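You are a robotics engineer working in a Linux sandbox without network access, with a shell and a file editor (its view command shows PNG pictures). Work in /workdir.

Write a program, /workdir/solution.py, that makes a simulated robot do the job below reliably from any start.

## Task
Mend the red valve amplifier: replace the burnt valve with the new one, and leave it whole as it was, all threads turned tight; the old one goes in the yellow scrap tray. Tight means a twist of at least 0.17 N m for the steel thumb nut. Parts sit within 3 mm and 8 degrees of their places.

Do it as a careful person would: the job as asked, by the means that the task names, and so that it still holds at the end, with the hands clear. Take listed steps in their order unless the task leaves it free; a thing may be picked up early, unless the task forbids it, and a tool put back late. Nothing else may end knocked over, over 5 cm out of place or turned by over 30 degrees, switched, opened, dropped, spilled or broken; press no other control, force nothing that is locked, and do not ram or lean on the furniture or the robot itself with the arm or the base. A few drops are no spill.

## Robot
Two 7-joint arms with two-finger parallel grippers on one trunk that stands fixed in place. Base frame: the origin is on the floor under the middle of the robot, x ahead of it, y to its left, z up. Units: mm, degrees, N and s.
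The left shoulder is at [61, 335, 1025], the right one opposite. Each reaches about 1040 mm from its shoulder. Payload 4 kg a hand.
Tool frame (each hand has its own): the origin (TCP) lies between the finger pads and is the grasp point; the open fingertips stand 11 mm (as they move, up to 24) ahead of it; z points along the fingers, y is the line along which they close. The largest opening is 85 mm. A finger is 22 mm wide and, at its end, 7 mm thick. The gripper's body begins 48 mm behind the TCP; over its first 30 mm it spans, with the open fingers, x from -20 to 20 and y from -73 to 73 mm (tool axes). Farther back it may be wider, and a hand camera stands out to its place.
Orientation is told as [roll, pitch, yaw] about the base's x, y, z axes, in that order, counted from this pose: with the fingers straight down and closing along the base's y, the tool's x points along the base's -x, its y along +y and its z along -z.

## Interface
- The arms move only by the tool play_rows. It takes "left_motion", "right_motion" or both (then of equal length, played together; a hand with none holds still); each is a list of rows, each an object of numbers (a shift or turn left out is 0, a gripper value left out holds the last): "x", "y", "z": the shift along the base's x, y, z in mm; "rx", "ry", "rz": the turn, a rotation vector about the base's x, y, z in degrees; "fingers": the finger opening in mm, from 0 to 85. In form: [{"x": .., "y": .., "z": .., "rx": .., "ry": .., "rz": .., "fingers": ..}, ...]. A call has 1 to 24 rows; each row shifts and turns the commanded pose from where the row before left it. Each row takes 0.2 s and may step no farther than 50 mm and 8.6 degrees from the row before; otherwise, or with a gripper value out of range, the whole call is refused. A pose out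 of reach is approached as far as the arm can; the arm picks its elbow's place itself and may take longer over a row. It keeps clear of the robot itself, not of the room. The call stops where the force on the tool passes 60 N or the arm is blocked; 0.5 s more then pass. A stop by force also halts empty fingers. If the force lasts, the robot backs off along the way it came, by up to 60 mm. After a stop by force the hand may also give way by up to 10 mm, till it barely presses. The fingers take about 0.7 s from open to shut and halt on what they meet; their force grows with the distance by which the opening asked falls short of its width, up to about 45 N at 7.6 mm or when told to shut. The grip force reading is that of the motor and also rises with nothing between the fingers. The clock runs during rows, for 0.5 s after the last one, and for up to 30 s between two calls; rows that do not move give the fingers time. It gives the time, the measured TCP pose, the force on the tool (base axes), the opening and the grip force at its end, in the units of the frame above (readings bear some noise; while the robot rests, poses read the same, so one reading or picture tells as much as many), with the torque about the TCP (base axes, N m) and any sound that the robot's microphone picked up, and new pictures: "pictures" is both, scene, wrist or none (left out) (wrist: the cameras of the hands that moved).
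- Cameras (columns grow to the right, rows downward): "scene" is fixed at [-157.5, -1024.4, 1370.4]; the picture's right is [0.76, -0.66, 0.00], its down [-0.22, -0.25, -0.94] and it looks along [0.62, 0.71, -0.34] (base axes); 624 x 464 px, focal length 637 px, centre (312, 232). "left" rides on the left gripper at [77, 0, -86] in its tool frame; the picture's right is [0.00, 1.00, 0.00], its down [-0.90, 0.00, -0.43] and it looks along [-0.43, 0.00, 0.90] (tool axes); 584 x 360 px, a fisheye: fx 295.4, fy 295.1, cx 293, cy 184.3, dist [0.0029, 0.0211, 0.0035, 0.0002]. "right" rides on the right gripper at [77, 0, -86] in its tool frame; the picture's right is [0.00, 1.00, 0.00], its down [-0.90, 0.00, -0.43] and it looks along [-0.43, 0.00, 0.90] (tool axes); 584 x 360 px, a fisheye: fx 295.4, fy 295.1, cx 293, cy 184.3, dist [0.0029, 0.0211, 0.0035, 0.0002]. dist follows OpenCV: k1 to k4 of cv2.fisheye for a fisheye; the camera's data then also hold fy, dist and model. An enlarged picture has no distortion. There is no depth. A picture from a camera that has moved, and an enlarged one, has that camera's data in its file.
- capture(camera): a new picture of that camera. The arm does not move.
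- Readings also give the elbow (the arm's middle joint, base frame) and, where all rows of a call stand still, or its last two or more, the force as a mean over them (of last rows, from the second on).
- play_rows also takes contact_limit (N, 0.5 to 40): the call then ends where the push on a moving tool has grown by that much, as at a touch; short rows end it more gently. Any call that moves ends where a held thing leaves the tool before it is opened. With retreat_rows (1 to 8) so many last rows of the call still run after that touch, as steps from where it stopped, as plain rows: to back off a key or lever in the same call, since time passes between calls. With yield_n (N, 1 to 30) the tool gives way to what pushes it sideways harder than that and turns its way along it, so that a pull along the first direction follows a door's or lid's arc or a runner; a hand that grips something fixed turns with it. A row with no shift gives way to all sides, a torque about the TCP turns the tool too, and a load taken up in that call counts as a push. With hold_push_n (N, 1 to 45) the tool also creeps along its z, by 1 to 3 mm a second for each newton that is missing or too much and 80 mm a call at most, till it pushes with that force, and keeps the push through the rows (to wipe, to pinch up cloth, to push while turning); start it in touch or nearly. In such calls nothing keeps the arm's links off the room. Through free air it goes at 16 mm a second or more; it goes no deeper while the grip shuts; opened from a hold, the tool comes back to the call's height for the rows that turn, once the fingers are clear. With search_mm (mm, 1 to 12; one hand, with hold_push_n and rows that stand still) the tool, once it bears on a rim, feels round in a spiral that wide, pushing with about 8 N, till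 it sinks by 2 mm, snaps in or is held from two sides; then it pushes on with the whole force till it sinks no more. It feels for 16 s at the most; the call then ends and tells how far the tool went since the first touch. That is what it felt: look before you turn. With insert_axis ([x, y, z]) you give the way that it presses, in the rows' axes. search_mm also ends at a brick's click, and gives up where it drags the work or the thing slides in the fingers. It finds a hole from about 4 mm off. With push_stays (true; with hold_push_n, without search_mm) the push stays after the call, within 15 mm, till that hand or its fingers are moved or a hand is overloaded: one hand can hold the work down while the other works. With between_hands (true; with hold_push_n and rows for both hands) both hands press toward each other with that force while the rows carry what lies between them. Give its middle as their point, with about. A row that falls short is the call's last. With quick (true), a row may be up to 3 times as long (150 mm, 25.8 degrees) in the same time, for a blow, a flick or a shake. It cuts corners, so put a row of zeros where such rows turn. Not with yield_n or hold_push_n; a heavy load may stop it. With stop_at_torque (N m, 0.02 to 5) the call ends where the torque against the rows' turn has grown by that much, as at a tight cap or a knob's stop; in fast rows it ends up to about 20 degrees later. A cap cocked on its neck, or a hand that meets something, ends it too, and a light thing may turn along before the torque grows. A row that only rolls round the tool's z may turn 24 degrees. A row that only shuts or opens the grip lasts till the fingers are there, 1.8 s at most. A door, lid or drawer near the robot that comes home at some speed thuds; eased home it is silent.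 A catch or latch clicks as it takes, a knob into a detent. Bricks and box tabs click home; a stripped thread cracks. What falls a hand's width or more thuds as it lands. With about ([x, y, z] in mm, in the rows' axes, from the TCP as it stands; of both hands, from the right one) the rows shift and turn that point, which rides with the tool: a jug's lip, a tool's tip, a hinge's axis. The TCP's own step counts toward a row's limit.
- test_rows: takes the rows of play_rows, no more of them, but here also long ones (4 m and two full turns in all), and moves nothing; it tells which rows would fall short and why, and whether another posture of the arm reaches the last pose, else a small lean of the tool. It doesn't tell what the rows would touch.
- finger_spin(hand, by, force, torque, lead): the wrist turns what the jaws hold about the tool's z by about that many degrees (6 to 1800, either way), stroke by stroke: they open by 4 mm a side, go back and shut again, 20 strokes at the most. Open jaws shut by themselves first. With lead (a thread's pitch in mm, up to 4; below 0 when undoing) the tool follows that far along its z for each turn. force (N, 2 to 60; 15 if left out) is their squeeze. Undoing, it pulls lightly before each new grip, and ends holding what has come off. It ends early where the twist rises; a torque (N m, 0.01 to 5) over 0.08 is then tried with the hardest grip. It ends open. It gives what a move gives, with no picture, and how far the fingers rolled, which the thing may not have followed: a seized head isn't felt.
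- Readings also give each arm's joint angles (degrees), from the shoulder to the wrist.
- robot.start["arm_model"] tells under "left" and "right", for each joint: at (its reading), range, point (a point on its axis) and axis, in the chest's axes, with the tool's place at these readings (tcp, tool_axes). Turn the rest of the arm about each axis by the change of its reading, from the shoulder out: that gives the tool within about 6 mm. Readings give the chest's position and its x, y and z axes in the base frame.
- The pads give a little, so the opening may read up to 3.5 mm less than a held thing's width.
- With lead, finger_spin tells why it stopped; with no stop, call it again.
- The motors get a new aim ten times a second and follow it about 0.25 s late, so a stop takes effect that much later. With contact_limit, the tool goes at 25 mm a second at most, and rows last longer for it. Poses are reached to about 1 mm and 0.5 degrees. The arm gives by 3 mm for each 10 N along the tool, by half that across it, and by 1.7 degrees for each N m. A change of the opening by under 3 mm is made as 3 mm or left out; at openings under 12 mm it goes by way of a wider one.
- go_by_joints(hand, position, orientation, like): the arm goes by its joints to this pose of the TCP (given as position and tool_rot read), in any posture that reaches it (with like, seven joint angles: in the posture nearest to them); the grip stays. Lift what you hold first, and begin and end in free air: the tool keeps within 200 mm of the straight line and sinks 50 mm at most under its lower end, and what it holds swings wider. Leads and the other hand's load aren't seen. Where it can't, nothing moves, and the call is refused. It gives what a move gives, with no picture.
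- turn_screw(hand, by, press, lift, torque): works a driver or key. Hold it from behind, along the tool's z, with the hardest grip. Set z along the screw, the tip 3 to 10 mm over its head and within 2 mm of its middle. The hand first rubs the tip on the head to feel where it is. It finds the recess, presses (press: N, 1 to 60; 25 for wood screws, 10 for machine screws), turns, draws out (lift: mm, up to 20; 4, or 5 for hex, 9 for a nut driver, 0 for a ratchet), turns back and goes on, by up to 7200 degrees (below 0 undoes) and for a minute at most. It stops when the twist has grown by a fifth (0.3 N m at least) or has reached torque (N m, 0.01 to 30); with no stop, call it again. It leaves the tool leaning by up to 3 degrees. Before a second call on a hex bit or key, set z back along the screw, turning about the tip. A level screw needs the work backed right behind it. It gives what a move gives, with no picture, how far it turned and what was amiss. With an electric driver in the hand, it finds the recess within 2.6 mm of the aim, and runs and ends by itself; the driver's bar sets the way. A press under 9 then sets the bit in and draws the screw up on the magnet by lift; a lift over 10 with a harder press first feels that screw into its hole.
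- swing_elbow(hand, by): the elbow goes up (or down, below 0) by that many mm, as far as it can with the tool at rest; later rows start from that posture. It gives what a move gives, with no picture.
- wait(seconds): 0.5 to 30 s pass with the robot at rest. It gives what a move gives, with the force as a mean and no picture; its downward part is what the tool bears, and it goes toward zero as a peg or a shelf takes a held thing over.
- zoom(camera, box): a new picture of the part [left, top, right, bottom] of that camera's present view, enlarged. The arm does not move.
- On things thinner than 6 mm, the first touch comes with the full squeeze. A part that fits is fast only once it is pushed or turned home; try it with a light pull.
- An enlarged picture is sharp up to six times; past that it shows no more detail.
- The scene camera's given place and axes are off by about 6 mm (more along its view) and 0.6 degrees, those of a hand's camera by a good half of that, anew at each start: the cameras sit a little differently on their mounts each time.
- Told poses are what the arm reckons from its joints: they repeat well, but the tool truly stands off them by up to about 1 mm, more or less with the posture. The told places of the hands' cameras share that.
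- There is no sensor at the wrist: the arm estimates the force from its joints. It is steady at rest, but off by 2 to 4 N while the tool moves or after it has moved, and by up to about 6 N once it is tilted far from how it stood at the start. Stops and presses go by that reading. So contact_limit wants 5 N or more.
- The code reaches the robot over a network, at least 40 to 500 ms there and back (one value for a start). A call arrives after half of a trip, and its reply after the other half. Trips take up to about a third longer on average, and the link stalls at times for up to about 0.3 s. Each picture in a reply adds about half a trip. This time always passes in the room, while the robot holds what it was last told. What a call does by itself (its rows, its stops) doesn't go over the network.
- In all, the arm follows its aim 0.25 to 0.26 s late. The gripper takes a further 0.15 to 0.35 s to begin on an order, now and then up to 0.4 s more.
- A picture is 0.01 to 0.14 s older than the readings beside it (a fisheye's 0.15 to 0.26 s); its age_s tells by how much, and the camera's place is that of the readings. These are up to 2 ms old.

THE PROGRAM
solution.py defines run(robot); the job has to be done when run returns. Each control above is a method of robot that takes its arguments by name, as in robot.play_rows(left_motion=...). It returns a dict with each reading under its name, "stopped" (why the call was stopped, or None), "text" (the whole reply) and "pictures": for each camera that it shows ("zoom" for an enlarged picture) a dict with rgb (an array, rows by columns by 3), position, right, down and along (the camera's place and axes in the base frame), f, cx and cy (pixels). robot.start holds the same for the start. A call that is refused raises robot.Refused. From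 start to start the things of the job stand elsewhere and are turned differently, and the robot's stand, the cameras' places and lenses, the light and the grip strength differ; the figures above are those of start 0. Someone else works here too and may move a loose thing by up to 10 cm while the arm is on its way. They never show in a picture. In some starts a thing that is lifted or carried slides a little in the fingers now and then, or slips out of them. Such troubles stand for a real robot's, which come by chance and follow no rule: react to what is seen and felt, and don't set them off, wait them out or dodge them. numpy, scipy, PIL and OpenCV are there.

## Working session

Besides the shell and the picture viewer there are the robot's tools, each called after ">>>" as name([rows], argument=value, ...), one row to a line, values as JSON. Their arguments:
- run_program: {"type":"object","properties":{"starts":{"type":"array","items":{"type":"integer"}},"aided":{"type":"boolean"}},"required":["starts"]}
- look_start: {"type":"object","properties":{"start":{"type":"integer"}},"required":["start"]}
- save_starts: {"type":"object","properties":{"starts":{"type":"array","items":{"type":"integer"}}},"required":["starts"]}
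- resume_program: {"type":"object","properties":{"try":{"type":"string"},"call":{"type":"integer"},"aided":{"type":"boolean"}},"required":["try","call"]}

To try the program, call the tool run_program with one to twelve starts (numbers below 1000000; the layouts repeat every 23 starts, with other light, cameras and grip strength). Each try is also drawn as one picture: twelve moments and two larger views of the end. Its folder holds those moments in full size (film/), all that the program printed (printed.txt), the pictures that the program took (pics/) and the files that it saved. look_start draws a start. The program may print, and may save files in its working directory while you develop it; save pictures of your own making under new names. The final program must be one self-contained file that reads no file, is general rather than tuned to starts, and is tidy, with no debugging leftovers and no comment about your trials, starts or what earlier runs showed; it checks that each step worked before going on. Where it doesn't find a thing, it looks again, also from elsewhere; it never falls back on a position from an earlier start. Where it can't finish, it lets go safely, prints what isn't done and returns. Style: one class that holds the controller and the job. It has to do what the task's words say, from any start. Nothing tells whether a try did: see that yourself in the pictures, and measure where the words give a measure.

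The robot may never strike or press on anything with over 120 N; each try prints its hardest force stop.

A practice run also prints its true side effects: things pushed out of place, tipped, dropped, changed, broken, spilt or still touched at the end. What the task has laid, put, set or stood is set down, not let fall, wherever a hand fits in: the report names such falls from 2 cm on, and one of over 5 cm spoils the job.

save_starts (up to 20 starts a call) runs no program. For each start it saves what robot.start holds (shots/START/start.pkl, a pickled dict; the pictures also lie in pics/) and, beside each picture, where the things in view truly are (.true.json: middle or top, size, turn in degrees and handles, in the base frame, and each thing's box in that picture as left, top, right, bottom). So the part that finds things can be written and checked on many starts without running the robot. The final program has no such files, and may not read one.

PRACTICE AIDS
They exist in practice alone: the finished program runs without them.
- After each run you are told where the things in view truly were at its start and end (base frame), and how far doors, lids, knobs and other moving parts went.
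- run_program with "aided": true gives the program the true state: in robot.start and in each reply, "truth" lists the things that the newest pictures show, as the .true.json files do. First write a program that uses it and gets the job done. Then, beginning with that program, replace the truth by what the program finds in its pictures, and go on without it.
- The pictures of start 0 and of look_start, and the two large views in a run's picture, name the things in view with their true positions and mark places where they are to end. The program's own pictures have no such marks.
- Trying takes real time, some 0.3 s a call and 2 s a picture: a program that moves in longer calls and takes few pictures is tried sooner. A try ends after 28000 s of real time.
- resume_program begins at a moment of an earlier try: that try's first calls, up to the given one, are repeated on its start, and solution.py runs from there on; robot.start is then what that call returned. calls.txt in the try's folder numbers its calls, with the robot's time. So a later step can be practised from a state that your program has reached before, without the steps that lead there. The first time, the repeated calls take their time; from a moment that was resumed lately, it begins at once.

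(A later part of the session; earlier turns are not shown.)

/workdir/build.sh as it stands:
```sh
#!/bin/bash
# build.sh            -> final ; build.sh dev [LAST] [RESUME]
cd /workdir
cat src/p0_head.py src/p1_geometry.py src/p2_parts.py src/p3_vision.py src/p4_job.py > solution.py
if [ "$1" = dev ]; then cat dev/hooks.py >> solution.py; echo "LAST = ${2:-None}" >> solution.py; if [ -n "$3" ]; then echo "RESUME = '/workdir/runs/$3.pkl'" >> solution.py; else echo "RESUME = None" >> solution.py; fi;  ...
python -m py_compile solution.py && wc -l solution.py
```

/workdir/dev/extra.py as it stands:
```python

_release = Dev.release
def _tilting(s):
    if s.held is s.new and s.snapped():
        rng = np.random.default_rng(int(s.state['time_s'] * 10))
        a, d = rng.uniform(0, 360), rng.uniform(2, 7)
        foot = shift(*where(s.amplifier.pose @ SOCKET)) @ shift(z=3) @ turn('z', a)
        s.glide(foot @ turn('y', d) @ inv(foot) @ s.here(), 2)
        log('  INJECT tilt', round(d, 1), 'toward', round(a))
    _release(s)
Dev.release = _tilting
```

```bash
cd /workdir && sed -n 420,900p src/p4_job*
```

```text
        for hand in sorted(self.hands, key=lambda hand: hand != self.hand):
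            ends = [nut for nut in self.nuts if self.nearest_hand(middle(nut)) == hand]
            self.calibrate(hand, middle(min(self.nuts, key=lambda nut: norm(middle(nut) - self.shoulders[hand]))))
            for nut in ends:
                for beyond, side in (1.5, -20), (3.2, 20):
                    target = place(self.amplifier.pose, [nut.seat[0, 3] * beyond, 70, -CHASSIS_HEIGHT])
                    views.append(self.look(hand, target, 200, side, whole=True))
        tray = self.map_table(views)
        self.locate(self.tray, hint=tray)
        self.locate(self.holder, hint=place(self.amplifier.pose, [310, 40, 20 - CHASSIS_HEIGHT]))
        self.locate(self.new, hint=middle(self.holder))

    def make_ready(self):
        """Bring the working hands to rest and an idle one to its own side, with a new guess of how their cameras sit."""
        for self.hand in HANDS:
            if any(self.doubts[self.hand]):
                self.mounts[self.hand] = shift(z=MOUNT_GUESSES[self.attempt % 3])
            if self.hand not in self.hands:
                self.glide(shift(y=self.shoulders[self.hand][1] / 2 - self.here()[1, 3]) @ self.here())
            elif not self.jump(self.rest(self.hand)):
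                self.travel(self.rest(self.hand))
        self.hand = None

    def calibrate(self, hand, target):
        """Learn how a camera sits on its hand, from views of the amplifier all round a target."""
        parts, kind = self.assembly(self.amplifier)
        views = [self.look(hand, target, 115, side, roll) for side, roll in ((-45, -80), (0, 0), (45, 80))]
        fits = []
        for along in MOUNT_GUESSES:
            pose, mount = self.amplifier.pose, shift(z=along)
            for search in 14, 2:
                sights = [sight(remounted(view, mount), kind.solids, pose, []) for view in views]
                motion, change, support = align(sights, shift(*target), (10, 10, 1, 0, 0, 3), search, MOUNT_DOUBT)
                pose, mount = motion @ pose, mount @ change
            fits.append((support.mean(), pose, mount))
        support, pose, mount = max(fits, key=lambda fit: fit[0])
        if support < AGREED:
            raise RuntimeError(f'the views of the {hand} hand do not agree')
        self.mounts[hand], self.doubts[hand] = self.mounts[hand] @ mount, np.zeros(6)
        for part in parts:
            part.pose = pose @ part.seat
        self.table = self.amplifier.pose[2, 3] - CHASSIS_HEIGHT

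    def map_table(self, views):
        """Note where the table is bare and where cloth lies; gives the place that looks most like the tray."""
        self.ground = chart(middle(self.amplifier), 900, self.table, 5)
        near = norm(self.ground - middle(self.amplifier), axis=2) < 450
        seen, bare, blue, yellow = np.zeros((4,) + near.shape, bool)
        for view in views:
            shown, bright, warm, golden = tints(view, self.ground)
            shown &= norm(self.ground - where(view.pose), axis=2) < 2 * (view.pose[2, 3] - self.table)
            wood = shown & near & (bright > 70) & (abs(warm - .3) < .2) & (abs(golden - .5) < .4)
            bright, warm, golden = (values - np.median(values[wood]) for values in (np.log(bright + 5), warm, golden))
            seen |= shown
            bare |= shown & (bright > -.75) & (abs(warm) < .17) & (abs(golden + .05) < .3)
            blue |= shown & (bright > -1.2) & (warm + golden < -1.2)
            yellow |= shown & (bright > -.6) & (golden > .35) & (warm < 0)
        self.margins = 5 * ndimage.distance_transform_edt(table_top(bare, seen))
        self.outline = cv2.convexHull(self.ground[self.margins > 0][:, :2].astype(np.float32))
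        labels, count = ndimage.label(ndimage.binary_opening(blue & (self.margins == 0), iterations=2))
        self.cloths = [self.cloth(self.ground[labels == label][:, :2]) for label in range(1, count + 1)]
        yellowness = ndimage.gaussian_filter(1. * yellow, 10)
        return self.ground[np.unravel_index(np.argmax(yellowness), yellowness.shape)]

    def cloth(self, points):
        """A heap of cloth as a row of boxes over the points that it covers."""
        strips = points[:, 1] // 30
        corners = [(points[strips == strip].min(0), points[strips == strip].max(0)) for strip in np.unique(strips)]
        solids = [Solid(*(low + high) / 2, *(high - low) / 2 + 6, 0, 65) for low, high in corners]
        return SimpleNamespace(kind=SimpleNamespace(solids=solids), pose=shift(z=self.table))

    def margin(self, points):
        """How far points lie inside the bare part of the table."""
        cells = np.round((points[..., :2] - self.ground[0, 0, :2]) / 5).astype(int).clip(0, len(self.margins) - 1)
        return self.margins[cells[..., 1], cells[..., 0]]

    def parking(self, thing, hands):
        """The aim of putting a thing on a free place of the table within reach of one of the hands."""
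        kind = thing.kind
        if thing is self.holder:
            return Aim(thing.origin[None], hands, kind.grips)
        spots = self.ground[::7, ::7][self.margins[::7, ::7] > 30]
        spots = spots[self.reach(hands, spots) < 765]
        goals = (frame(position=spots)[:, None] @ kind.rests).reshape(-1, 4, 4)
        outline = body_points([part._replace(top=part.foot) for part in kind.solids])
        margin = self.margin(place(goals, outline)).min(1)
        goals, margin = goals[margin > 25], margin[margin > 25]
        gap = self.gap(place(goals, outline), self.others(thing) + self.cloths).min(1)
        worth = np.minimum(gap, 100) / 40 + np.minimum(margin, 80) / 40 - norm(where(goals) - middle(thing), axis=1) / 250
        worth -= np.maximum(self.reach(hands, where(goals)) - 660, 0) / 50 + tilt(goals) / 20
        if kind is GUARD:
            worth -= abs(wrapped(heading(goals[:, :3, 0]) - heading(thing.pose[:3, 0]))) / 90
        return Aim(goals[gap > 25], self.hands, kind.grips, worth[gap > 25])

    # ------------------------------------------------------------ taking and putting

    def best_grasp(self, thing, aim):
        """The hand, the spin of a thing and the grip that take it best for an aim, or None."""
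        kind, best, choice = thing.kind, -np.inf, None
        for hand in aim.hands:
            take = self.merit(hand, thing.pose @ kind.spins[:, None] @ aim.grips, kind)
            usable = np.flatnonzero(take.max(0) > -np.inf)
            pose, thing.pose = thing.pose, None
            put = self.merit(hand, aim.goals[:, None] @ aim.grips[usable], kind) + np.reshape(aim.worth, (-1, 1))
            thing.pose = pose
            for index, total in zip(usable, take.max(0)[usable] + put.max(0, initial=-np.inf)):
                if total > best:
                    best, choice = total, (hand, kind.spins[take[:, index].argmax()], aim.grips[index])
        return choice

    def take(self, thing, aim):
        choice = self.best_grasp(thing, aim)
        if choice is None:
            raise RuntimeError(f'there is no way to take the {thing.name}')
        hand, spin, grip = choice
        self.grasp(thing, hand, thing.pose @ spin @ grip)
        if thing.kind is NUT and not self.loose():
            thing.seated = True
            raise RuntimeError(f'the {thing.name} is held by its thread')
        self.lift(thing, thing.pose @ spin)

    def grasp(self, thing, hand, pose):
        """Come down over a thing and shut the fingers on it."""
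        self.use(hand)
        self.travel(shift(z=thing.kind.lift) @ pose)
        self.check(self.amplifier if thing.seated else thing, middle(thing))
        self.fingers(thing.kind.width + 12)
        self.descend(shift(z=35) @ pose, 8)
        self.settle(shift(z=35) @ pose)
        if self.descend(pose, 4) > 3:
            raise RuntimeError(f'the fingers met something on their way down to the {thing.name}')
        self.fingers(0)
        if self.state[hand + '_width'] < thing.kind.width / 2:
            thing.seated = False
        if abs(self.state[hand + '_width'] - thing.kind.width) > 4:
            raise RuntimeError(f'the fingers missed the {thing.name}')

    def lift(self, thing, pose):
        """Lift the gripped thing from its pose."""
        tool = self.here()
        offset = place(inv(tool) @ pose, thing.kind.middle)[1]
        self.held, self.grip = thing, inv(pose) @ tool @ shift(y=offset)
        thing.origin, thing.seated, thing.hand = pose, False, self.hand
        self.glide(shift(z=24) @ tool, 4)
        self.glide(shift(z=thing.kind.lift) @ tool, 15)

    def best_goal(self, aim):
        """The goal of an aim that is best for the held thing; if need be, one where the fingers touch first."""
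        for height in 0, 8:
            poses = shift(z=height) @ aim.goals @ self.grip
            merit = self.merit(self.hand, poses, self.held.kind) + aim.worth
            merit -= [norm(between(self.here(), pose)[3:]) / 360 for pose in poses]
            if merit.max(initial=-np.inf) > -np.inf:
                return aim.goals[merit.argmax()]
        raise RuntimeError(f'there is no way to put the {self.held.name} down')

    def lower(self, aim, near=12):
        """Bring the held thing down onto the best goal of an aim; gives that goal."""
        thing = self.held
        for _ in range(3):
            goal = self.best_goal(aim)
            self.travel(shift(z=thing.kind.lift) @ goal @ self.grip)
            thing.origin = goal
            if not self.inspect():
                break
        self.settle(shift(z=thing.kind.lift) @ goal @ self.grip)
        base = self.base(place(goal, thing.kind.middle))
        if base and thing is not self.guard:
            self.check(base, where(goal))
        self.touch_down(goal, near)
        return goal

    def touch_down(self, goal, near):
        """Bring the held thing straight down on a goal till it touches, and slowly from near above it."""
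        if self.descend(shift(z=near) @ goal @ self.grip, 8) < 3:
            self.settle(shift(z=near) @ goal @ self.grip)
            self.descend(shift(z=-8) @ goal @ self.grip, 2.5)

    def too_high(self, goal):
        return middle(self.held)[2] - place(goal, self.held.kind.middle)[2]

    def feel_in(self, width):
        """Feel round with the held thing, which bears on a rim, till it sinks in."""
        self.play([{}] * 4, hold_push_n=8, search_mm=width, insert_axis=[0, 0, -1])

    def release(self):
        kind, self.held = self.held.kind, None
        self.fingers(kind.width + 12)
        self.rise(kind.lift)

    def set_down(self, aim):
        goal = self.lower(aim)
        if self.too_high(goal) > 9 and self.attempt < 2:
            self.margins[norm(self.ground - where(goal), axis=2) < self.held.kind.size] = 0
            raise RuntimeError(f'something is in the way of the {self.held.name}')
        self.release()

    def fetch(self, thing, aim):
        """Have a thing in hand for an aim, making it easier to take first where that is needed."""
        if self.held is thing:
            return
        for _ in range(5):
            self.locate(thing, thing.hand)
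            toppled = thing.kind is NUT and tilt(thing.pose) > 20
            if self.best_grasp(thing, aim) and not toppled or not self.make_way(thing, aim):
                break
        self.take(thing, aim)

    def make_way(self, thing, aim, moves=3):
        """Make the first of a few moves, of the holder or the thing itself, after which it can be taken for its aim."""
        shunts = [(thing, self.parking(thing, self.hands))]
        if thing is self.new and tilt(thing.pose) > 45:
            goals = frame(position=where(headings(30) @ shift(x=30)) - self.holder.moved) @ self.holder.pose
            gap = self.gap(place(goals, body_points(HOLDER.solids)), self.others(self.holder) + self.cloths).min(1)
            shunts.insert(0, (self.holder, Aim(goals[gap > 4], self.hands, HOLDER.grips, gap[gap > 4] / 10)))
        for mover, shunt in shunts:
            home, helpful = mover.pose, []
            for index in self.dice.permutation(len(shunt.goals))[:600]:
                mover.pose = shunt.goals[index]
                if len(helpful) < 30 and self.best_grasp(thing, aim):
                    helpful.append(index)
            mover.pose = home
            shunt = shunt._replace(goals=shunt.goals[helpful], worth=shunt.worth[helpful])
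            if helpful and self.best_grasp(mover, shunt):
                self.take(mover, shunt)
                self.set_down(shunt)
                mover.moved += (where(mover.pose) - where(home)) * [1, 1, 0]
                return True
        return helpful and moves > 1 and self.make_way(thing, shunt, moves - 1)

    def park(self, thing):
        """Put a thing on a free place of the table."""
        if self.held is not thing:
            if thing.seated:
                self.locate(self.amplifier, focus=where(thing.seat))
            else:
                self.locate(thing, thing.hand)
                if self.base(middle(thing)) is None:
                    return
            self.take(thing, self.parking(thing, self.hands))
        self.set_down(self.parking(thing, [self.hand]))

    # ------------------------------------------------------------ the thumb nuts

    def nut_grasp(self, nut):
        """Look at a nut's stud; gives the hand and its pose, in the middle of a stroke, that turn the nut best."""
        def best(hands):
            poses = self.amplifier.pose @ nut.seat @ shift(z=THREAD) @ NUT.grips[:2]
            strokes = poses[:, None] @ turn('z', np.array([-STROKE, 0, STROKE]) / 2)
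            ease = {(hand, index): self.ease(hand, strokes[index]).min() for hand in hands for index in range(2)}
            hand, index = max(ease, key=ease.get)
            return hand, poses[index]

        hand, _ = best([self.hand] if self.held else self.hands)
        self.locate(self.amplifier, hand, where(nut.seat))
        return best([hand])

    def centre(self, pose, sense):
        """Grip a nut from the two ends of a stroke by turns, so that the fingers draw the hand over its axis.

        How far that is from the pose where the nut was seen corrects all later views of this hand."""
        for end in -sense, sense, -sense, sense:
            across = self.here()[:3, 1] * [1, 1, 0]
            drawn = frame(position=across * (across @ (where(self.here()) - where(pose))))
            pose, self.offsets[self.hand] = drawn @ pose, drawn @ self.offsets[self.hand]
            self.fingers(NUT.width + 8)
            self.settle(pose @ turn('z', end * STROKE / 2))
            self.fingers(0)

    def strokes(self, nut, sense, count):
        """Turn the gripped nut by so many strokes, from the end of one; sense 1 tightens."""
        onward = [{'rz': -sense * STROKE / 3, 'z': -sense * .25}] * 3
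        back = [{key: -value for key, value in row.items()} for row in onward]
        stopped = self.play(([{'fingers': NUT.width + 8.}] + back + [{'fingers': 0.}] + onward) * count)
        nut.strokes -= sense * count
        if stopped or abs(self.state[self.hand + '_width'] - NUT.width) > 4:
            raise RuntimeError(f'the {nut.name} cannot be turned: {stopped}')

    def loose(self):
        """Whether what is gripped follows a light pull."""
        height = self.here()[2, 3]
        self.play([{'z': 4.}, {}, {}])
        followed = self.here()[2, 3] - height > 1.5
        self.play([{'z': -4.}, {}])
        return followed

    def remove_nut(self, nut):
        if nut.seated:
            hand, pose = self.nut_grasp(nut)
            self.grasp(nut, hand, pose)
            self.centre(pose, -1)
            for _ in range(30):
                self.strokes(nut, -1, 3)
                if self.loose():
                    break
            else:
                raise RuntimeError(f'the {nut.name} does not come off')
            self.lift(nut, self.here() @ inv(NUT.grips[0]))
        self.park(nut)

    def fit_nut(self, nut):
        hand, pose = self.nut_grasp(nut)
        if nut.seated:
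            self.grasp(nut, hand, pose)
        else:
            self.start_nut(nut, Aim((pose @ inv(NUT.grips[0]))[None], [hand], NUT.grips[:1]))
        self.centre(pose, 1)
        self.tighten(nut)
        self.rise(NUT.lift)

    def start_nut(self, nut, aim):
        """Set a nut on its stud, and keep it gripped till the thread holds it."""
        self.fetch(nut, aim)
        goal = self.lower(aim, 14)
        if not self.catches(nut):
            self.touch_down(goal, 14)
            self.feel_in(3.5)
            if not self.catches(nut):
                raise RuntimeError(f'the {nut.name} missed its stud')
        self.held, nut.seated, nut.pose = None, True, self.amplifier.pose @ nut.seat

    def catches(self, nut):
        """Turn the held nut back a little and then onward; tells whether the thread has taken it."""
        pose = nut.pose
        self.glide(pose @ turn('z', 25) @ self.grip)
        self.glide(shift(z=-.7) @ pose @ turn('z', -25) @ self.grip)
        return not self.loose()

    def tighten(self, nut):
        """Give a nut as many strokes as took it off, then more till it has twice in a row borne the twist asked for."""
        end, firm = self.here(), 0
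        self.strokes(nut, 1, max(nut.strokes, 0))
        for _ in range(20):
            self.strokes(nut, 1, 2)
            self.fingers(NUT.width + 8)
            self.settle(end @ turn('z', -STROKE))
            stopped = self.call('finger_spin', hand=self.hand, by=STROKE - 8, torque=TIGHT)['stopped']
            firm = firm + 1 if 'torque asked' in str(stopped) else 0
            self.settle(end)
            if firm == 2:
                return
        raise RuntimeError(f'the {nut.name} does not get tight')

    # ------------------------------------------------------------ the valves and the guard

    def scrapped(self):
        """Whether the burnt valve is seen to lie in the tray."""
        self.locate(self.tray)
        if self.burnt.seated or self.held:
            return False
        self.locate(self.burnt)
        return self.base(middle(self.burnt)) is self.tray and middle(self.burnt)[2] < self.table + 26

    def scrap_valve(self):
        if self.scrapped():
            return
        aim = Aim(self.tray.pose @ shift(z=TRAY_FLOOR) @ lying(15.5, 39.5, 6), self.hands, VALVE.grips)
        if self.burnt.seated:
            self.locate(self.amplifier, self.nearest_hand(middle(self.tray)), where(SOCKET))
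            self.take(self.burnt, aim)
        self.fetch(self.burnt, aim)
        self.set_down(aim)
        if not self.scrapped():
            raise RuntimeError('the burnt valve is not in the tray')

    def snapped(self):
        """Whether the new valve was heard to snap home, and not to come out since."""
        return 'snap' in self.heard.rpartition('pop')[2]

    def push_home(self, goal):
        if not self.snapped() and self.too_high(goal) < 16:
            self.play([{'z': -1.}] * 20, contact_limit=26)

    def fit_valve(self):
        self.locate(self.amplifier, self.nearest_hand(middle(self.new)), where(SOCKET))
        aim = Aim(self.amplifier.pose @ SOCKET @ VALVE.spins, self.hands, VALVE.grips)
        self.fetch(self.new, aim)
        self.heard = ''
        goal = self.lower(aim, 20)
        if self.too_high(goal) < 9.5:
            self.push_home(goal)
        if not self.snapped():
            self.feel_in(5)
            self.push_home(goal)
        if not self.snapped():
            raise RuntimeError('the new valve did not go home')
        self.release()
        if not self.snapped():
            raise RuntimeError('the new valve came out again')
        self.new.seated, self.new.pose = True, self.amplifier.pose @ SOCKET

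    def lean(self):
        """How far the middle of the new valve is seen to stand off its place over the socket."""
        views = self.looks(self.hand, middle(self.new), 110)
        self.spot(self.amplifier, views, middle(self.amplifier), NEARBY)
        _, pose = self.fitted(VALVE, self.new.pose, views, self.others(self.new), (.5, .5, 1, 5, 5, 0), self.new.pose)
        return (place(pose, VALVE.middle) - middle(self.new))[:2]

    def straighten_valve(self):
        """Where the new valve leans in its socket, draw it upright between the fingers and press it down."""
        lean = self.lean()
        if self.snapped() and norm(lean) < 1.5 + self.attempt / 2:
            return
        poses = shift(*where(self.new.pose)) @ grips([52], 16, [0], heading(lean) + np.array([90, 75, 105]))
        self.grasp(self.new, self.hand, poses[self.merit(self.hand, poses, VALVE).argmax()])
        self.play([{'z': -1.}] * 10, contact_limit=26)
        raise RuntimeError('the new valve stood askew and has to be looked at again')

    def fit_guard(self):
        if self.held is None:
            self.locate(self.amplifier, self.guard.hand)
        aim = Aim(self.amplifier.pose[None], self.hands, GUARD.grips)
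        self.fetch(self.guard, aim)
        goal = self.lower(aim, 24)
        if 5 < self.too_high(goal) < 20:
            self.feel_in(4)
        if self.too_high(goal) > 8:
            raise RuntimeError('the guard missed its studs')
        self.release()
        self.locate(self.guard, self.hand)
        holes = [where(nut.seat) for nut in self.nuts]
        if norm(place(self.guard.pose, holes) - place(goal, holes), axis=1).max() > 7:
            raise RuntimeError('the guard does not sit on its studs')
        self.guard.seated = True

    # ------------------------------------------------------------ the job

    def recover(self, start_over):
        """Get clear after a mishap; a thing in hand is kept unless the step is to start over."""
        if self.hand is None:
            return
        if self.held is None:
            self.fingers(min(self.state[self.hand + '_width'] + 12, 85))
        self.rise(self.held.kind.lift if self.held else 50)
        if self.held and (start_over or self.held is self.holder):
            self.park(self.held)

    def persist(self, step, *arguments):
        """Try a step till it works; a slip is bad luck and does not count as a failed attempt."""
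        self.attempt = 0
        for again in range(20):
            try:
                if again:
                    self.recover(self.attempt in (3, 6))
                step(*arguments)
                return True
            except (RuntimeError, ValueError, self.robot.Refused) as mishap:
                print(mishap)
                self.attempt += 'slipped' not in str(mishap)
                if self.attempt == 9:
                    break
        return False

    def steps(self):
        return [('look over the table', self.survey),
                *((f'take off the {nut.name}', self.remove_nut, nut) for nut in self.nuts),
                ('take off the guard', self.park, self.guard),
                ('lay the burnt valve in the tray', self.scrap_valve),
                ('fit the new valve', self.fit_valve),
                ('stand the new valve upright', self.straighten_valve),
                ('put the guard back', self.fit_guard),
                *((f'screw the {nut.name} tight', self.fit_nut, nut) for nut in self.nuts)]

    def finish(self):
        if self.held:
            self.park(self.held)
        if self.hand:
            self.travel(self.rest(self.hand))

    def run(self):
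        steps = self.steps()
        while steps and self.persist(*steps[0][1:]):
            steps.pop(0)
        self.persist(self.finish)
        print('Not done: ' + '; '.join(step[0] for step in steps) if steps else 'The amplifier is mended.')


def run(robot):
    Repair(robot).run()
```

```bash
cd /workdir && mv dev/extra.py dev/extra_tilt.py.off && ./build.sh && cp solution.py dev/final_043.py && grep -n "open(\|pickle\|truth\|LAST\|RESUME" solution.py; tail -5 solution.py
```

```text
1408 solution.py
        print('Not done: ' + '; '.join(step[0] for step in steps) if steps else 'The amplifier is mended.')


def run(robot):
    Repair(robot).run()
```

>>> run_program(starts=[241,242,243,244,245,246,247,248,249,250,251,252])

```text
start 241: the program ran to its end; ended at 1725 s after 704 calls; force stops 0; side effects: none; picture: runs/043_start241/film.png
truly, at the start (base frame, mm): red valve amplifier middle [613.0, 23.0, 799.0], turned -106.0 degrees; black valve guard middle [585.0, 31.0, 840.0], turned -106.0 degrees; small valve middle [601.0, 89.0, 828.0], turned -106.0 degrees; small valve middle [590.0, 50.0, 828.0], turned -106.0 degrees; new valve middle [645.0, -327.0, 765.0], turned -96.0 degrees; steel thumb nut middle [619.0, 152.0, 807.0], turned -106.0 degrees; steel thumb nut middle [551.0, -90.0, 807.0], turned -106.0 degrees; burnt valve middle [573.0, -13.0, 837.0], turned -106.0 degrees; yellow scrap tray top [873.0, 196.0, 754.0], turned -81.0 degrees; wooden valve holder middle [650.0, -273.0, 762.0], turned -74.0 degrees
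truly, at the end (base frame, mm): red valve amplifier middle [613.0, 23.0, 799.0], turned -106.0 degrees; black valve guard middle [585.0, 31.0, 840.0], turned -106.0 degrees; small valve middle [601.0, 89.0, 828.0], turned -106.0 degrees; small valve middle [590.0, 50.0, 828.0], turned -106.0 degrees; new valve middle [573.0, -13.0, 837.0], turned 148.0 degrees; steel thumb nut middle [619.0, 152.0, 807.0], turned 99.0 degrees; steel thumb nut middle [551.0, -90.0, 807.0], turned 175.0 degrees; burnt valve middle [876.0, 198.0, 770.0], turned 46.0 degrees; yellow scrap tray top [873.0, 196.0, 754.0], turned -81.0 degrees; blue cloth middle [668.0, 310.0, 771.0], its own corners [[555.0, 290.0, 751.0], [659.0, 310.0, 751.0], [793.0, 383.0, 752.0], [630.0, 268.0, 754.0]], 18% lying open; wooden valve holder middle [650.0, -243.0, 762.0], turned -74.0 degrees
the right thumb nut seems to have been moved
the right thumb nut slipped out of the fingers
The amplifier is mended.

start 242: the program ran to its end; ended at 1327 s after 569 calls; force stops 0; side effects: none; picture: runs/043_start242/film.png
truly, at the start (base frame, mm): red valve amplifier middle [653.0, -7.0, 799.0], turned -86.0 degrees; black valve guard middle [624.0, -9.0, 840.0], turned -86.0 degrees; small valve middle [620.0, 51.0, 828.0], turned -86.0 degrees; small valve middle [623.0, 11.0, 828.0], turned -86.0 degrees; new valve middle [611.0, -230.0, 766.0], turned 141.0 degrees; steel thumb nut middle [615.0, 117.0, 807.0], turned -86.0 degrees; steel thumb nut middle [633.0, -135.0, 807.0], turned -86.0 degrees; burnt valve middle [627.0, -55.0, 837.0], turned -86.0 degrees; yellow scrap tray top [884.0, 159.0, 754.0], turned -77.0 degrees; wooden valve holder middle [691.0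, -288.0, 762.0], turned -86.0 degrees
truly, at the end (base frame, mm): red valve amplifier middle [653.0, -7.0, 799.0], turned -86.0 degrees; black valve guard middle [624.0, -9.0, 840.0], turned -86.0 degrees; small valve middle [620.0, 51.0, 828.0], turned -86.0 degrees; small valve middle [622.0, 11.0, 828.0], turned -86.0 degrees; new valve middle [627.0, -55.0, 837.0], turned 111.0 degrees; steel thumb nut middle [615.0, 117.0, 807.0], turned -124.0 degrees; steel thumb nut middle [633.0, -134.0, 807.0], turned -108.0 degrees; burnt valve middle [884.0, 157.0, 770.0], turned 56.0 degrees; yellow scrap tray top [885.0, 159.0, 754.0], turned -77.0 degrees; blue cloth middle [668.0, 310.0, 771.0], its own corners [[555.0, 290.0, 751.0], [659.0, 310.0, 751.0], [793.0, 383.0, 752.0], [630.0, 268.0, 754.0]], 18% lying open; wooden valve holder middle [691.0, -288.0, 762.0], turned -86.0 degrees
The amplifier is mended.

start 243: the program ran to its end; ended at 1405 s after 626 calls; force stops 0; side effects: none; picture: runs/043_start243/film.png
truly, at the start (base frame, mm): red valve amplifier middle [608.0, 22.0, 799.0], turned -87.0 degrees; black valve guard middle [579.0, 20.0, 840.0], turned -87.0 degrees; small valve middle [576.0, 80.0, 828.0], turned -87.0 degrees; small valve middle [578.0, 40.0, 828.0], turned -87.0 degrees; new valve middle [671.0, -401.0, 766.0], turned -123.0 degrees; steel thumb nut middle [573.0, 146.0, 807.0], turned -87.0 degrees; steel thumb nut middle [585.0, -105.0, 807.0], turned -87.0 degrees; burnt valve middle [581.0, -25.0, 837.0], turned -87.0 degrees; yellow scrap tray top [879.0, 157.0, 754.0], turned -114.0 degrees; wooden valve holder middle [621.0, -373.0, 762.0], turned -84.0 degrees; blue cloth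 middle [668.0, 260.0, 771.0], its own corners [[555.0, 240.0, 751.0], [659.0, 260.0, 751.0], [793.0, 333.0, 752.0], [630.0, 218.0, 754.0]], 18% lying open
truly, at the end (base frame, mm): red valve amplifier middle [608.0, 22.0, 799.0], turned -87.0 degrees; black valve guard middle [580.0, 20.0, 840.0], turned -87.0 degrees; steel thumb nut middle [572.0, 146.0, 807.0], turned -120.0 degrees; steel thumb nut middle [585.0, -105.0, 807.0], turned -120.0 degrees; burnt valve middle [880.0, 154.0, 770.0], turned 49.0 degrees; yellow scrap tray top [879.0, 157.0, 754.0], turned -114.0 degrees; wooden valve holder middle [596.0, -357.0, 762.0], turned -84.0 degrees; blue cloth middle [668.0, 260.0, 771.0], its own corners [[555.0, 240.0, 751.0], [659.0, 260.0, 751.0], [793.0, 333.0, 752.0], [630.0, 218.0, 754.0]], 18% lying open
The amplifier is mended.

start 244: the program ran to its end; ended at 1336 s after 580 calls; force stops 0; side effects: none; picture: runs/043_start244/film.png
truly, at the start (base frame, mm): red valve amplifier middle [638.0, -21.0, 799.0], turned -82.0 degrees; black valve guard middle [609.0, -25.0, 840.0], turned -82.0 degrees; small valve middle [600.0, 34.0, 828.0], turned -82.0 degrees; small valve middle [606.0, -6.0, 828.0], turned -82.0 degrees; new valve middle [682.0, -286.0, 803.0], turned -122.0 degrees; steel thumb nut middle [590.0, 99.0, 807.0], turned -82.0 degrees; steel thumb nut middle [627.0, -150.0, 807.0], turned -82.0 degrees; burnt valve middle [615.0, -71.0, 837.0], turned -82.0 degrees; yellow scrap tray top [883.0, 192.0, 754.0], turned -83.0 degrees; blue cloth middle [668.0, 310.0, 771.0], its own corners [[555.0, 290.0, 751.0], [659.0, 310.0, 751.0], [793.0, 383.0, 752.0], [630.0, 268.0, 754.0]], 18%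 lying open
truly, at the end (base frame, mm): red valve amplifier middle [638.0, -21.0, 799.0], turned -82.0 degrees; black valve guard middle [609.0, -26.0, 840.0], turned -82.0 degrees; small valve middle [600.0, 34.0, 828.0], turned -82.0 degrees; small valve middle [606.0, -6.0, 828.0], turned -82.0 degrees; new valve middle [615.0, -71.0, 837.0], turned -96.0 degrees; steel thumb nut middle [590.0, 99.0, 807.0], turned -117.0 degrees; steel thumb nut middle [627.0, -150.0, 807.0], turned -33.0 degrees; burnt valve middle [884.0, 193.0, 770.0], turned 50.0 degrees; yellow scrap tray top [884.0, 192.0, 754.0], turned -83.0 degrees; blue cloth middle [668.0, 310.0, 771.0], its own corners [[555.0, 290.0, 751.0], [659.0, 310.0, 751.0], [793.0, 383.0, 752.0], [630.0, 268.0, 754.0]], 18% lying open; wooden valve holder middle [682.0, -286.0, 762.0], turned -122.0 degrees
The amplifier is mended.

start 245: the program ran to its end; ended at 1411 s after 625 calls; force stops 0; side effects: none; picture: runs/043_start245/film.png
truly, at the start (base frame, mm): red valve amplifier middle [581.0, 72.0, 799.0], turned -82.0 degrees; black valve guard middle [552.0, 68.0, 840.0], turned -82.0 degrees; small valve middle [544.0, 127.0, 828.0], turned -82.0 degrees; small valve middle [549.0, 88.0, 828.0], turned -82.0 degrees; new valve middle [671.0, -272.0, 766.0], turned -99.0 degrees; steel thumb nut middle [534.0, 193.0, 807.0], turned -82.0 degrees; steel thumb nut middle [570.0, -57.0, 807.0], turned -82.0 degrees; burnt valve middle [559.0, 22.0, 837.0], turned -82.0 degrees; yellow scrap tray top [831.0, 186.0, 754.0], turned -77.0 degrees; wooden valve holder middle [623.0, -259.0, 762.0], turned -85.0 degrees
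truly, at the end (base frame, mm): red valve amplifier middle [581.0, 72.0, 799.0], turned -82.0 degrees; black valve guard middle [553.0, 67.0, 840.0], turned -82.0 degrees; new valve middle [559.0, 22.0, 837.0], turned 173.0 degrees; steel thumb nut middle [534.0, 192.0, 807.0], turned -115.0 degrees; steel thumb nut middle [571.0, -57.0, 807.0], turned -114.0 degrees; burnt valve middle [834.0, 192.0, 770.0], turned 67.0 degrees; yellow scrap tray top [831.0, 186.0, 754.0], turned -77.0 degrees; blue cloth middle [668.0, 310.0, 771.0], its own corners [[555.0, 290.0, 751.0], [659.0, 310.0, 751.0], [793.0, 383.0, 752.0], [630.0, 268.0, 754.0]], 18% lying open; wooden valve holder middle [593.0, -259.0, 762.0], turned -85.0 degrees
The amplifier is mended.

start 246: the program ran to its end; ended at 1574 s after 616 calls; force stops 0; side effects: none; picture: runs/043_start246/film.png
truly, at the start (base frame, mm): red valve amplifier middle [698.0, -111.0, 799.0], turned -103.0 degrees; black valve guard middle [669.0, -104.0, 840.0], turned -103.0 degrees; small valve middle [683.0, -46.0, 828.0], turned -103.0 degrees; small valve middle [674.0, -85.0, 828.0], turned -103.0 degrees; new valve middle [577.0, -404.0, 766.0], turned -162.0 degrees; steel thumb nut middle [697.0, 19.0, 807.0], turned -103.0 degrees; steel thumb nut middle [641.0, -227.0, 807.0], turned -103.0 degrees; burnt valve middle [659.0, -149.0, 837.0], turned -103.0 degrees; yellow scrap tray top [854.0, 168.0, 754.0], turned -101.0 degrees
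truly, at the end (base frame, mm): red valve amplifier middle [698.0, -111.0, 799.0], turned -103.0 degrees; black valve guard middle [669.0, -104.0, 840.0], turned -103.0 degrees; small valve middle [683.0, -46.0, 828.0], turned -103.0 degrees; small valve middle [674.0, -85.0, 828.0], turned -103.0 degrees; new valve middle [659.0, -149.0, 837.0], turned 22.0 degrees; steel thumb nut middle [697.0, 19.0, 807.0], turned -56.0 degrees; steel thumb nut middle [641.0, -227.0, 807.0], turned 101.0 degrees; burnt valve middle [853.0, 166.0, 770.0], turned 38.0 degrees; yellow scrap tray top [854.0, 168.0, 754.0], turned -101.0 degrees; wooden valve holder middle [655.0, -361.0, 762.0], turned -103.0 degrees; blue cloth middle [668.0, 260.0, 771.0], its own corners [[555.0, 240.0, 751.0], [659.0, 260.0, 751.0], [793.0, 333.0, 752.0], [630.0, 218.0, 754.0]], 18% lying open
the left thumb nut seems to have been moved
The amplifier is mended.

start 247: the program ran to its end; ended at 1511 s after 607 calls; force stops 0; side effects: none; picture: runs/043_start247/film.png
truly, at the start (base frame, mm): red valve amplifier middle [650.0, -113.0, 799.0], turned -79.0 degrees; black valve guard middle [621.0, -119.0, 840.0], turned -79.0 degrees; small valve middle [610.0, -60.0, 828.0], turned -79.0 degrees; small valve middle [617.0, -99.0, 828.0], turned -79.0 degrees; new valve middle [671.0, -358.0, 766.0], turned -103.0 degrees; steel thumb nut middle [597.0, 5.0, 807.0], turned -79.0 degrees; steel thumb nut middle [645.0, -242.0, 807.0], turned -79.0 degrees; burnt valve middle [630.0, -164.0, 837.0], turned -79.0 degrees; yellow scrap tray top [871.0, 195.0, 754.0], turned -68.0 degrees; wooden valve holder middle [621.0, -348.0, 762.0], turned -81.0 degrees
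truly, at the end (base frame, mm): red valve amplifier middle [650.0, -113.0, 799.0], turned -79.0 degrees; black valve guard middle [621.0, -118.0, 840.0], turned -79.0 degrees; small valve middle [609.0, -60.0, 828.0], turned -79.0 degrees; small valve middle [617.0, -99.0, 828.0], turned -79.0 degrees; new valve middle [630.0, -164.0, 837.0], turned 115.0 degrees; steel thumb nut middle [597.0, 5.0, 807.0], turned -111.0 degrees; steel thumb nut middle [645.0, -242.0, 807.0], turned -111.0 degrees; burnt valve middle [869.0, 194.0, 770.0], turned 46.0 degrees; yellow scrap tray top [871.0, 195.0, 754.0], turned -68.0 degrees; wooden valve holder middle [591.0, -348.0, 762.0], turned -81.0 degrees; blue cloth middle [668.0, 260.0, 771.0], its own corners [[555.0, 240.0, 751.0], [659.0, 260.0, 751.0], [793.0, 333.0, 752.0], [630.0, 218.0, 754.0]], 18% lying open
The amplifier is mended.

start 248: the program ran to its end; ended at 1580 s after 696 calls; force stops 0; side effects: none; picture: runs/043_start248/film.png
truly, at the start (base frame, mm): red valve amplifier middle [481.0, -396.0, 799.0], turned -145.0 degrees; black valve guard middle [465.0, -371.0, 840.0], turned -145.0 degrees; small valve middle [514.0, -337.0, 828.0], turned -145.0 degrees; small valve middle [481.0, -360.0, 828.0], turned -145.0 degrees; new valve middle [302.0, -655.0, 766.0], turned 140.0 degrees; steel thumb nut middle [568.0, -299.0, 807.0], turned -145.0 degrees; steel thumb nut middle [361.0, -444.0, 807.0], turned -145.0 degrees; burnt valve middle [427.0, -398.0, 837.0], turned -145.0 degrees; yellow scrap tray top [780.0, -400.0, 754.0], turned -136.0 degrees; wooden valve holder middle [351.0, -586.0, 762.0], turned -165.0 degrees
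truly, at the end (base frame, mm): red valve amplifier middle [481.0, -396.0, 799.0], turned -145.0 degrees; black valve guard middle [465.0, -371.0, 840.0], turned -145.0 degrees; small valve middle [514.0, -337.0, 828.0], turned -145.0 degrees; small valve middle [481.0, -360.0, 828.0], turned -145.0 degrees; new valve middle [427.0, -398.0, 837.0], turned 35.0 degrees; steel thumb nut middle [568.0, -299.0, 807.0], turned -136.0 degrees; steel thumb nut middle [361.0, -444.0, 807.0], turned 8.0 degrees; burnt valve middle [777.0, -402.0, 770.0], turned -169.0 degrees; yellow scrap tray top [780.0, -400.0, 754.0], turned -136.0 degrees; wooden valve holder middle [351.0, -586.0, 762.0], turned -165.0 degrees; yellow scrap tray middle [780.0, -400.0, 765.0], turned -136.0 degrees; blue cloth middle [762.0, -182.0, 771.0], its own corners [[669.0, -116.0, 751.0], [756.0, -176.0, 751.0], [902.0, -220.0, 752.0], [706.0, -185.0, 754.0]], 18% lying open
there is no way to put the new valve down
there is no way to put the new valve down
there is no way to put the new valve down
the fingers missed the right thumb nut
The amplifier is mended.

start 249: the program ran to its end; ended at 1433 s after 633 calls; force stops 0; side effects: none; picture: runs/043_start249/film.png
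truly, at the start (base frame, mm): red valve amplifier middle [657.0, 49.0, 799.0], turned -74.0 degrees; black valve guard middle [628.0, 40.0, 840.0], turned -74.0 degrees; small valve middle [612.0, 98.0, 828.0], turned -74.0 degrees; small valve middle [623.0, 60.0, 828.0], turned -74.0 degrees; new valve middle [688.0, -267.0, 766.0], turned -93.0 degrees; steel thumb nut middle [593.0, 161.0, 807.0], turned -74.0 degrees; steel thumb nut middle [663.0, -81.0, 807.0], turned -74.0 degrees; burnt valve middle [641.0, -4.0, 837.0], turned -74.0 degrees; yellow scrap tray top [918.0, 241.0, 754.0], turned -86.0 degrees
truly, at the end (base frame, mm): red valve amplifier middle [657.0, 49.0, 799.0], turned -74.0 degrees; black valve guard middle [629.0, 39.0, 840.0], turned -74.0 degrees; new valve middle [641.0, -4.0, 837.0], turned -59.0 degrees; steel thumb nut middle [593.0, 161.0, 807.0], turned -101.0 degrees; steel thumb nut middle [663.0, -81.0, 807.0], turned -68.0 degrees; burnt valve middle [921.0, 240.0, 770.0], turned 70.0 degrees; yellow scrap tray top [918.0, 241.0, 754.0], turned -86.0 degrees; blue cloth middle [718.0, 360.0, 771.0], its own corners [[605.0, 340.0, 751.0], [709.0, 360.0, 751.0], [843.0, 433.0, 752.0], [680.0, 318.0, 754.0]], 18% lying open; wooden valve holder middle [768.0, -276.0, 762.0], turned -80.0 degrees
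the new valve did not go home
The amplifier is mended.

start 250: the program ran to its end; ended at 1364 s after 581 calls; force stops 0; side effects: none; picture: runs/043_start250/film.png
truly, at the start (base frame, mm): red valve amplifier middle [626.0, 23.0, 799.0], turned -92.0 degrees; black valve guard middle [596.0, 24.0, 840.0], turned -92.0 degrees; small valve middle [599.0, 84.0, 828.0], turned -92.0 degrees; small valve middle [597.0, 44.0, 828.0], turned -92.0 degrees; new valve middle [580.0, -332.0, 766.0], turned -158.0 degrees; steel thumb nut middle [602.0, 150.0, 807.0], turned -92.0 degrees; steel thumb nut middle [591.0, -102.0, 807.0], turned -92.0 degrees; burnt valve middle [595.0, -22.0, 837.0], turned -92.0 degrees; yellow scrap tray top [846.0, 246.0, 754.0], turned -90.0 degrees; wooden valve holder middle [635.0, -261.0, 762.0], turned -68.0 degrees
truly, at the end (base frame, mm): red valve amplifier middle [626.0, 23.0, 799.0], turned -92.0 degrees; black valve guard middle [597.0, 24.0, 840.0], turned -92.0 degrees; small valve middle [599.0, 84.0, 828.0], turned -92.0 degrees; small valve middle [597.0, 44.0, 828.0], turned -92.0 degrees; new valve middle [595.0, -22.0, 837.0], turned -79.0 degrees; steel thumb nut middle [602.0, 150.0, 807.0], turned -126.0 degrees; steel thumb nut middle [591.0, -102.0, 807.0], turned -125.0 degrees; burnt valve middle [847.0, 245.0, 769.0], turned 79.0 degrees; yellow scrap tray top [846.0, 246.0, 754.0], turned -90.0 degrees; blue cloth middle [668.0, 310.0, 771.0], its own corners [[555.0, 290.0, 751.0], [659.0, 310.0, 751.0], [793.0, 383.0, 752.0], [630.0, 268.0, 754.0]], 18% lying open; wooden valve holder middle [635.0, -261.0, 762.0], turned -68.0 degrees
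The amplifier is mended.

start 251: the program ran to its end; ended at 1328 s after 582 calls; force stops 0; side effects: none; picture: runs/043_start251/film.png
truly, at the start (base frame, mm): red valve amplifier middle [643.0, -3.0, 799.0], turned -95.0 degrees; black valve guard middle [614.0, 0.0, 840.0], turned -95.0 degrees; small valve middle [618.0, 59.0, 828.0], turned -95.0 degrees; small valve middle [615.0, 20.0, 828.0], turned -95.0 degrees; new valve middle [656.0, -262.0, 803.0], turned -103.0 degrees; steel thumb nut middle [624.0, 125.0, 807.0], turned -95.0 degrees; steel thumb nut middle [603.0, -126.0, 807.0], turned -95.0 degrees; burnt valve middle [610.0, -46.0, 837.0], turned -95.0 degrees; yellow scrap tray top [872.0, 245.0, 754.0], turned -70.0 degrees
truly, at the end (base frame, mm): red valve amplifier middle [643.0, -3.0, 799.0], turned -95.0 degrees; black valve guard middle [614.0, -1.0, 840.0], turned -95.0 degrees; small valve middle [618.0, 60.0, 828.0], turned -95.0 degrees; small valve middle [615.0, 20.0, 828.0], turned -95.0 degrees; new valve middle [610.0, -46.0, 837.0], turned -81.0 degrees; steel thumb nut middle [624.0, 125.0, 807.0], turned -109.0 degrees; steel thumb nut middle [603.0, -126.0, 807.0], turned -117.0 degrees; burnt valve middle [871.0, 243.0, 770.0], turned 45.0 degrees; yellow scrap tray top [872.0, 245.0, 754.0], turned -70.0 degrees; blue cloth middle [668.0, 310.0, 771.0], its own corners [[555.0, 290.0, 751.0], [659.0, 310.0, 751.0], [793.0, 383.0, 752.0], [630.0, 268.0, 754.0]], 18% lying open; wooden valve holder middle [656.0, -262.0, 762.0], turned -103.0 degrees
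The amplifier is mended.

start 252: the program ran to its end; ended at 1378 s after 604 calls; force stops 0; side effects: none; picture: runs/043_start252/film.png
truly, at the start (base frame, mm): red valve amplifier middle [630.0, 48.0, 799.0], turned -75.0 degrees; black valve guard middle [601.0, 40.0, 840.0], turned -75.0 degrees; small valve middle [586.0, 98.0, 828.0], turned -75.0 degrees; small valve middle [596.0, 60.0, 828.0], turned -75.0 degrees; new valve middle [684.0, -282.0, 766.0], turned -21.0 degrees; steel thumb nut middle [569.0, 162.0, 807.0], turned -75.0 degrees; steel thumb nut middle [634.0, -81.0, 807.0], turned -75.0 degrees; burnt valve middle [613.0, -4.0, 837.0], turned -75.0 degrees; yellow scrap tray top [872.0, 170.0, 754.0], turned -100.0 degrees; blue cloth middle [668.0, 310.0, 771.0], its own corners [[555.0, 290.0, 751.0], [659.0, 310.0, 751.0], [793.0, 383.0, 752.0], [630.0, 268.0, 754.0]], 18% lying open
truly, at the end (base frame, mm): red valve amplifier middle [630.0, 48.0, 799.0], turned -75.0 degrees; black valve guard middle [602.0, 40.0, 840.0], turned -75.0 degrees; new valve middle [613.0, -4.0, 837.0], turned -91.0 degrees; steel thumb nut middle [569.0, 162.0, 807.0], turned -105.0 degrees; steel thumb nut middle [634.0, -81.0, 807.0], turned -105.0 degrees; burnt valve middle [872.0, 167.0, 770.0], turned 44.0 degrees; yellow scrap tray top [872.0, 170.0, 754.0], turned -100.0 degrees; wooden valve holder middle [633.0, -346.0, 762.0], turned -116.0 degrees; blue cloth middle [668.0, 310.0, 771.0], its own corners [[555.0, 290.0, 751.0], [659.0, 310.0, 751.0], [793.0, 383.0, 752.0], [630.0, 268.0, 754.0]], 18% lying open
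The amplifier is mended.
```

View /workdir/runs/043_start243/film.png

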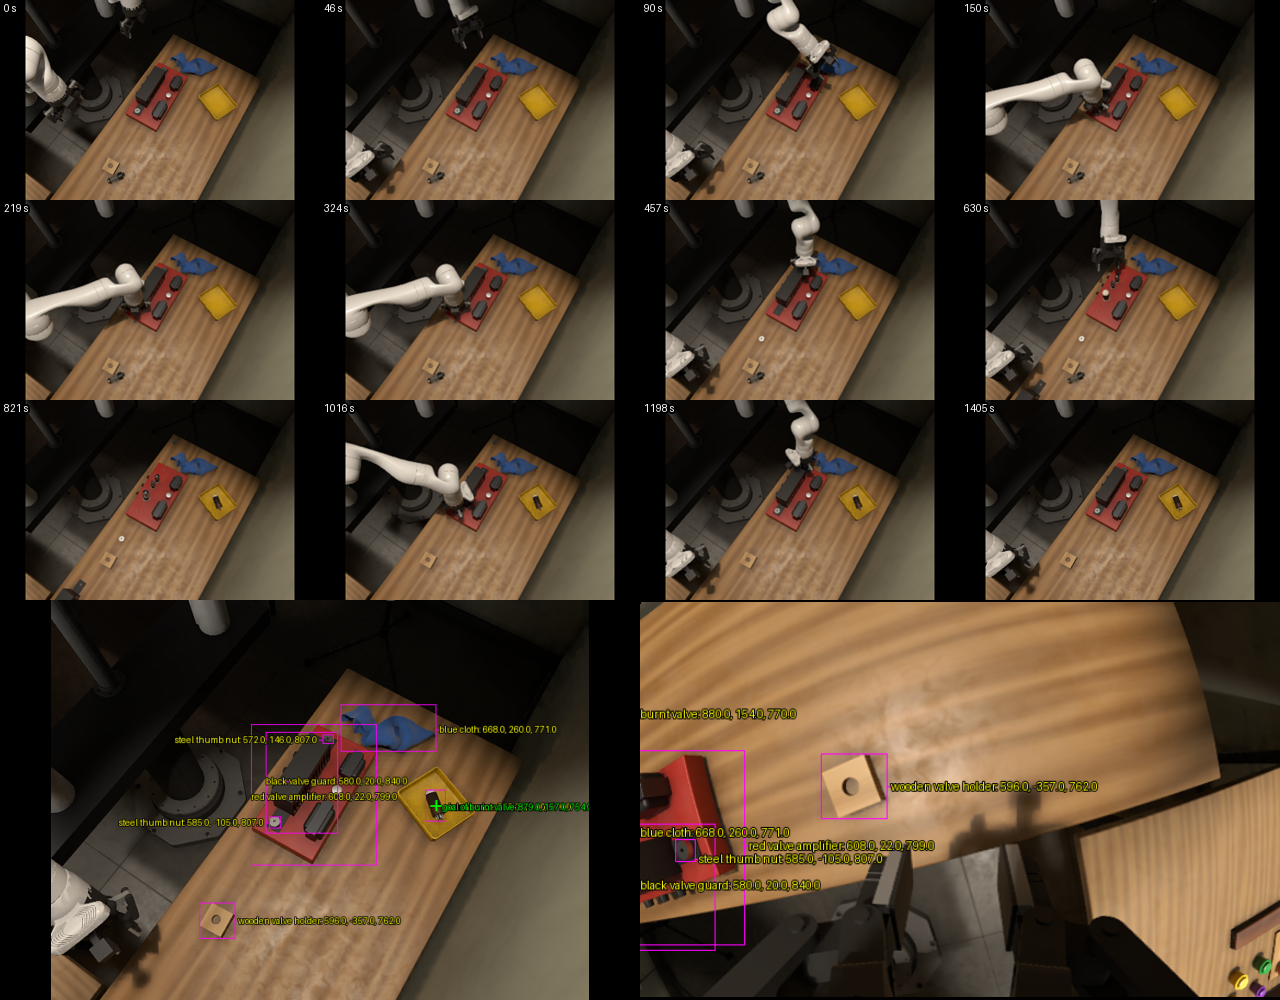

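```bash
cd /workdir; ls runs/043_start243 runs/043_start243/film; grep -n "snap\|pop\|thud\|crack" runs/043_start243/calls.txt | head; echo; cat runs/043_start248/printed.txt | head -20; echo; sed -n 1,5p runs/043_start248/calls.txt | cut -c1-300
```

```text
runs/043_start243:
calls.txt
film
film.png
pics
printed.txt
solution.py

runs/043_start243/film:
00_0s.png
01_46s.png
02_90s.png
03_150s.png
04_219s.png
05_324s.png
06_457s.png
07_630s.png
08_821s.png
09_1016s.png
10_1198s.png
11_1405s.png

there is no way to put the new valve down
there is no way to put the new valve down
there is no way to put the new valve down
the fingers missed the right thumb nut
The amplifier is mended.

1 7.2 s go_by_joints
2 9.1 s play_rows
3 9.2 s test_rows
4 12.6 s play_rows
5 12.6 s zoom
```

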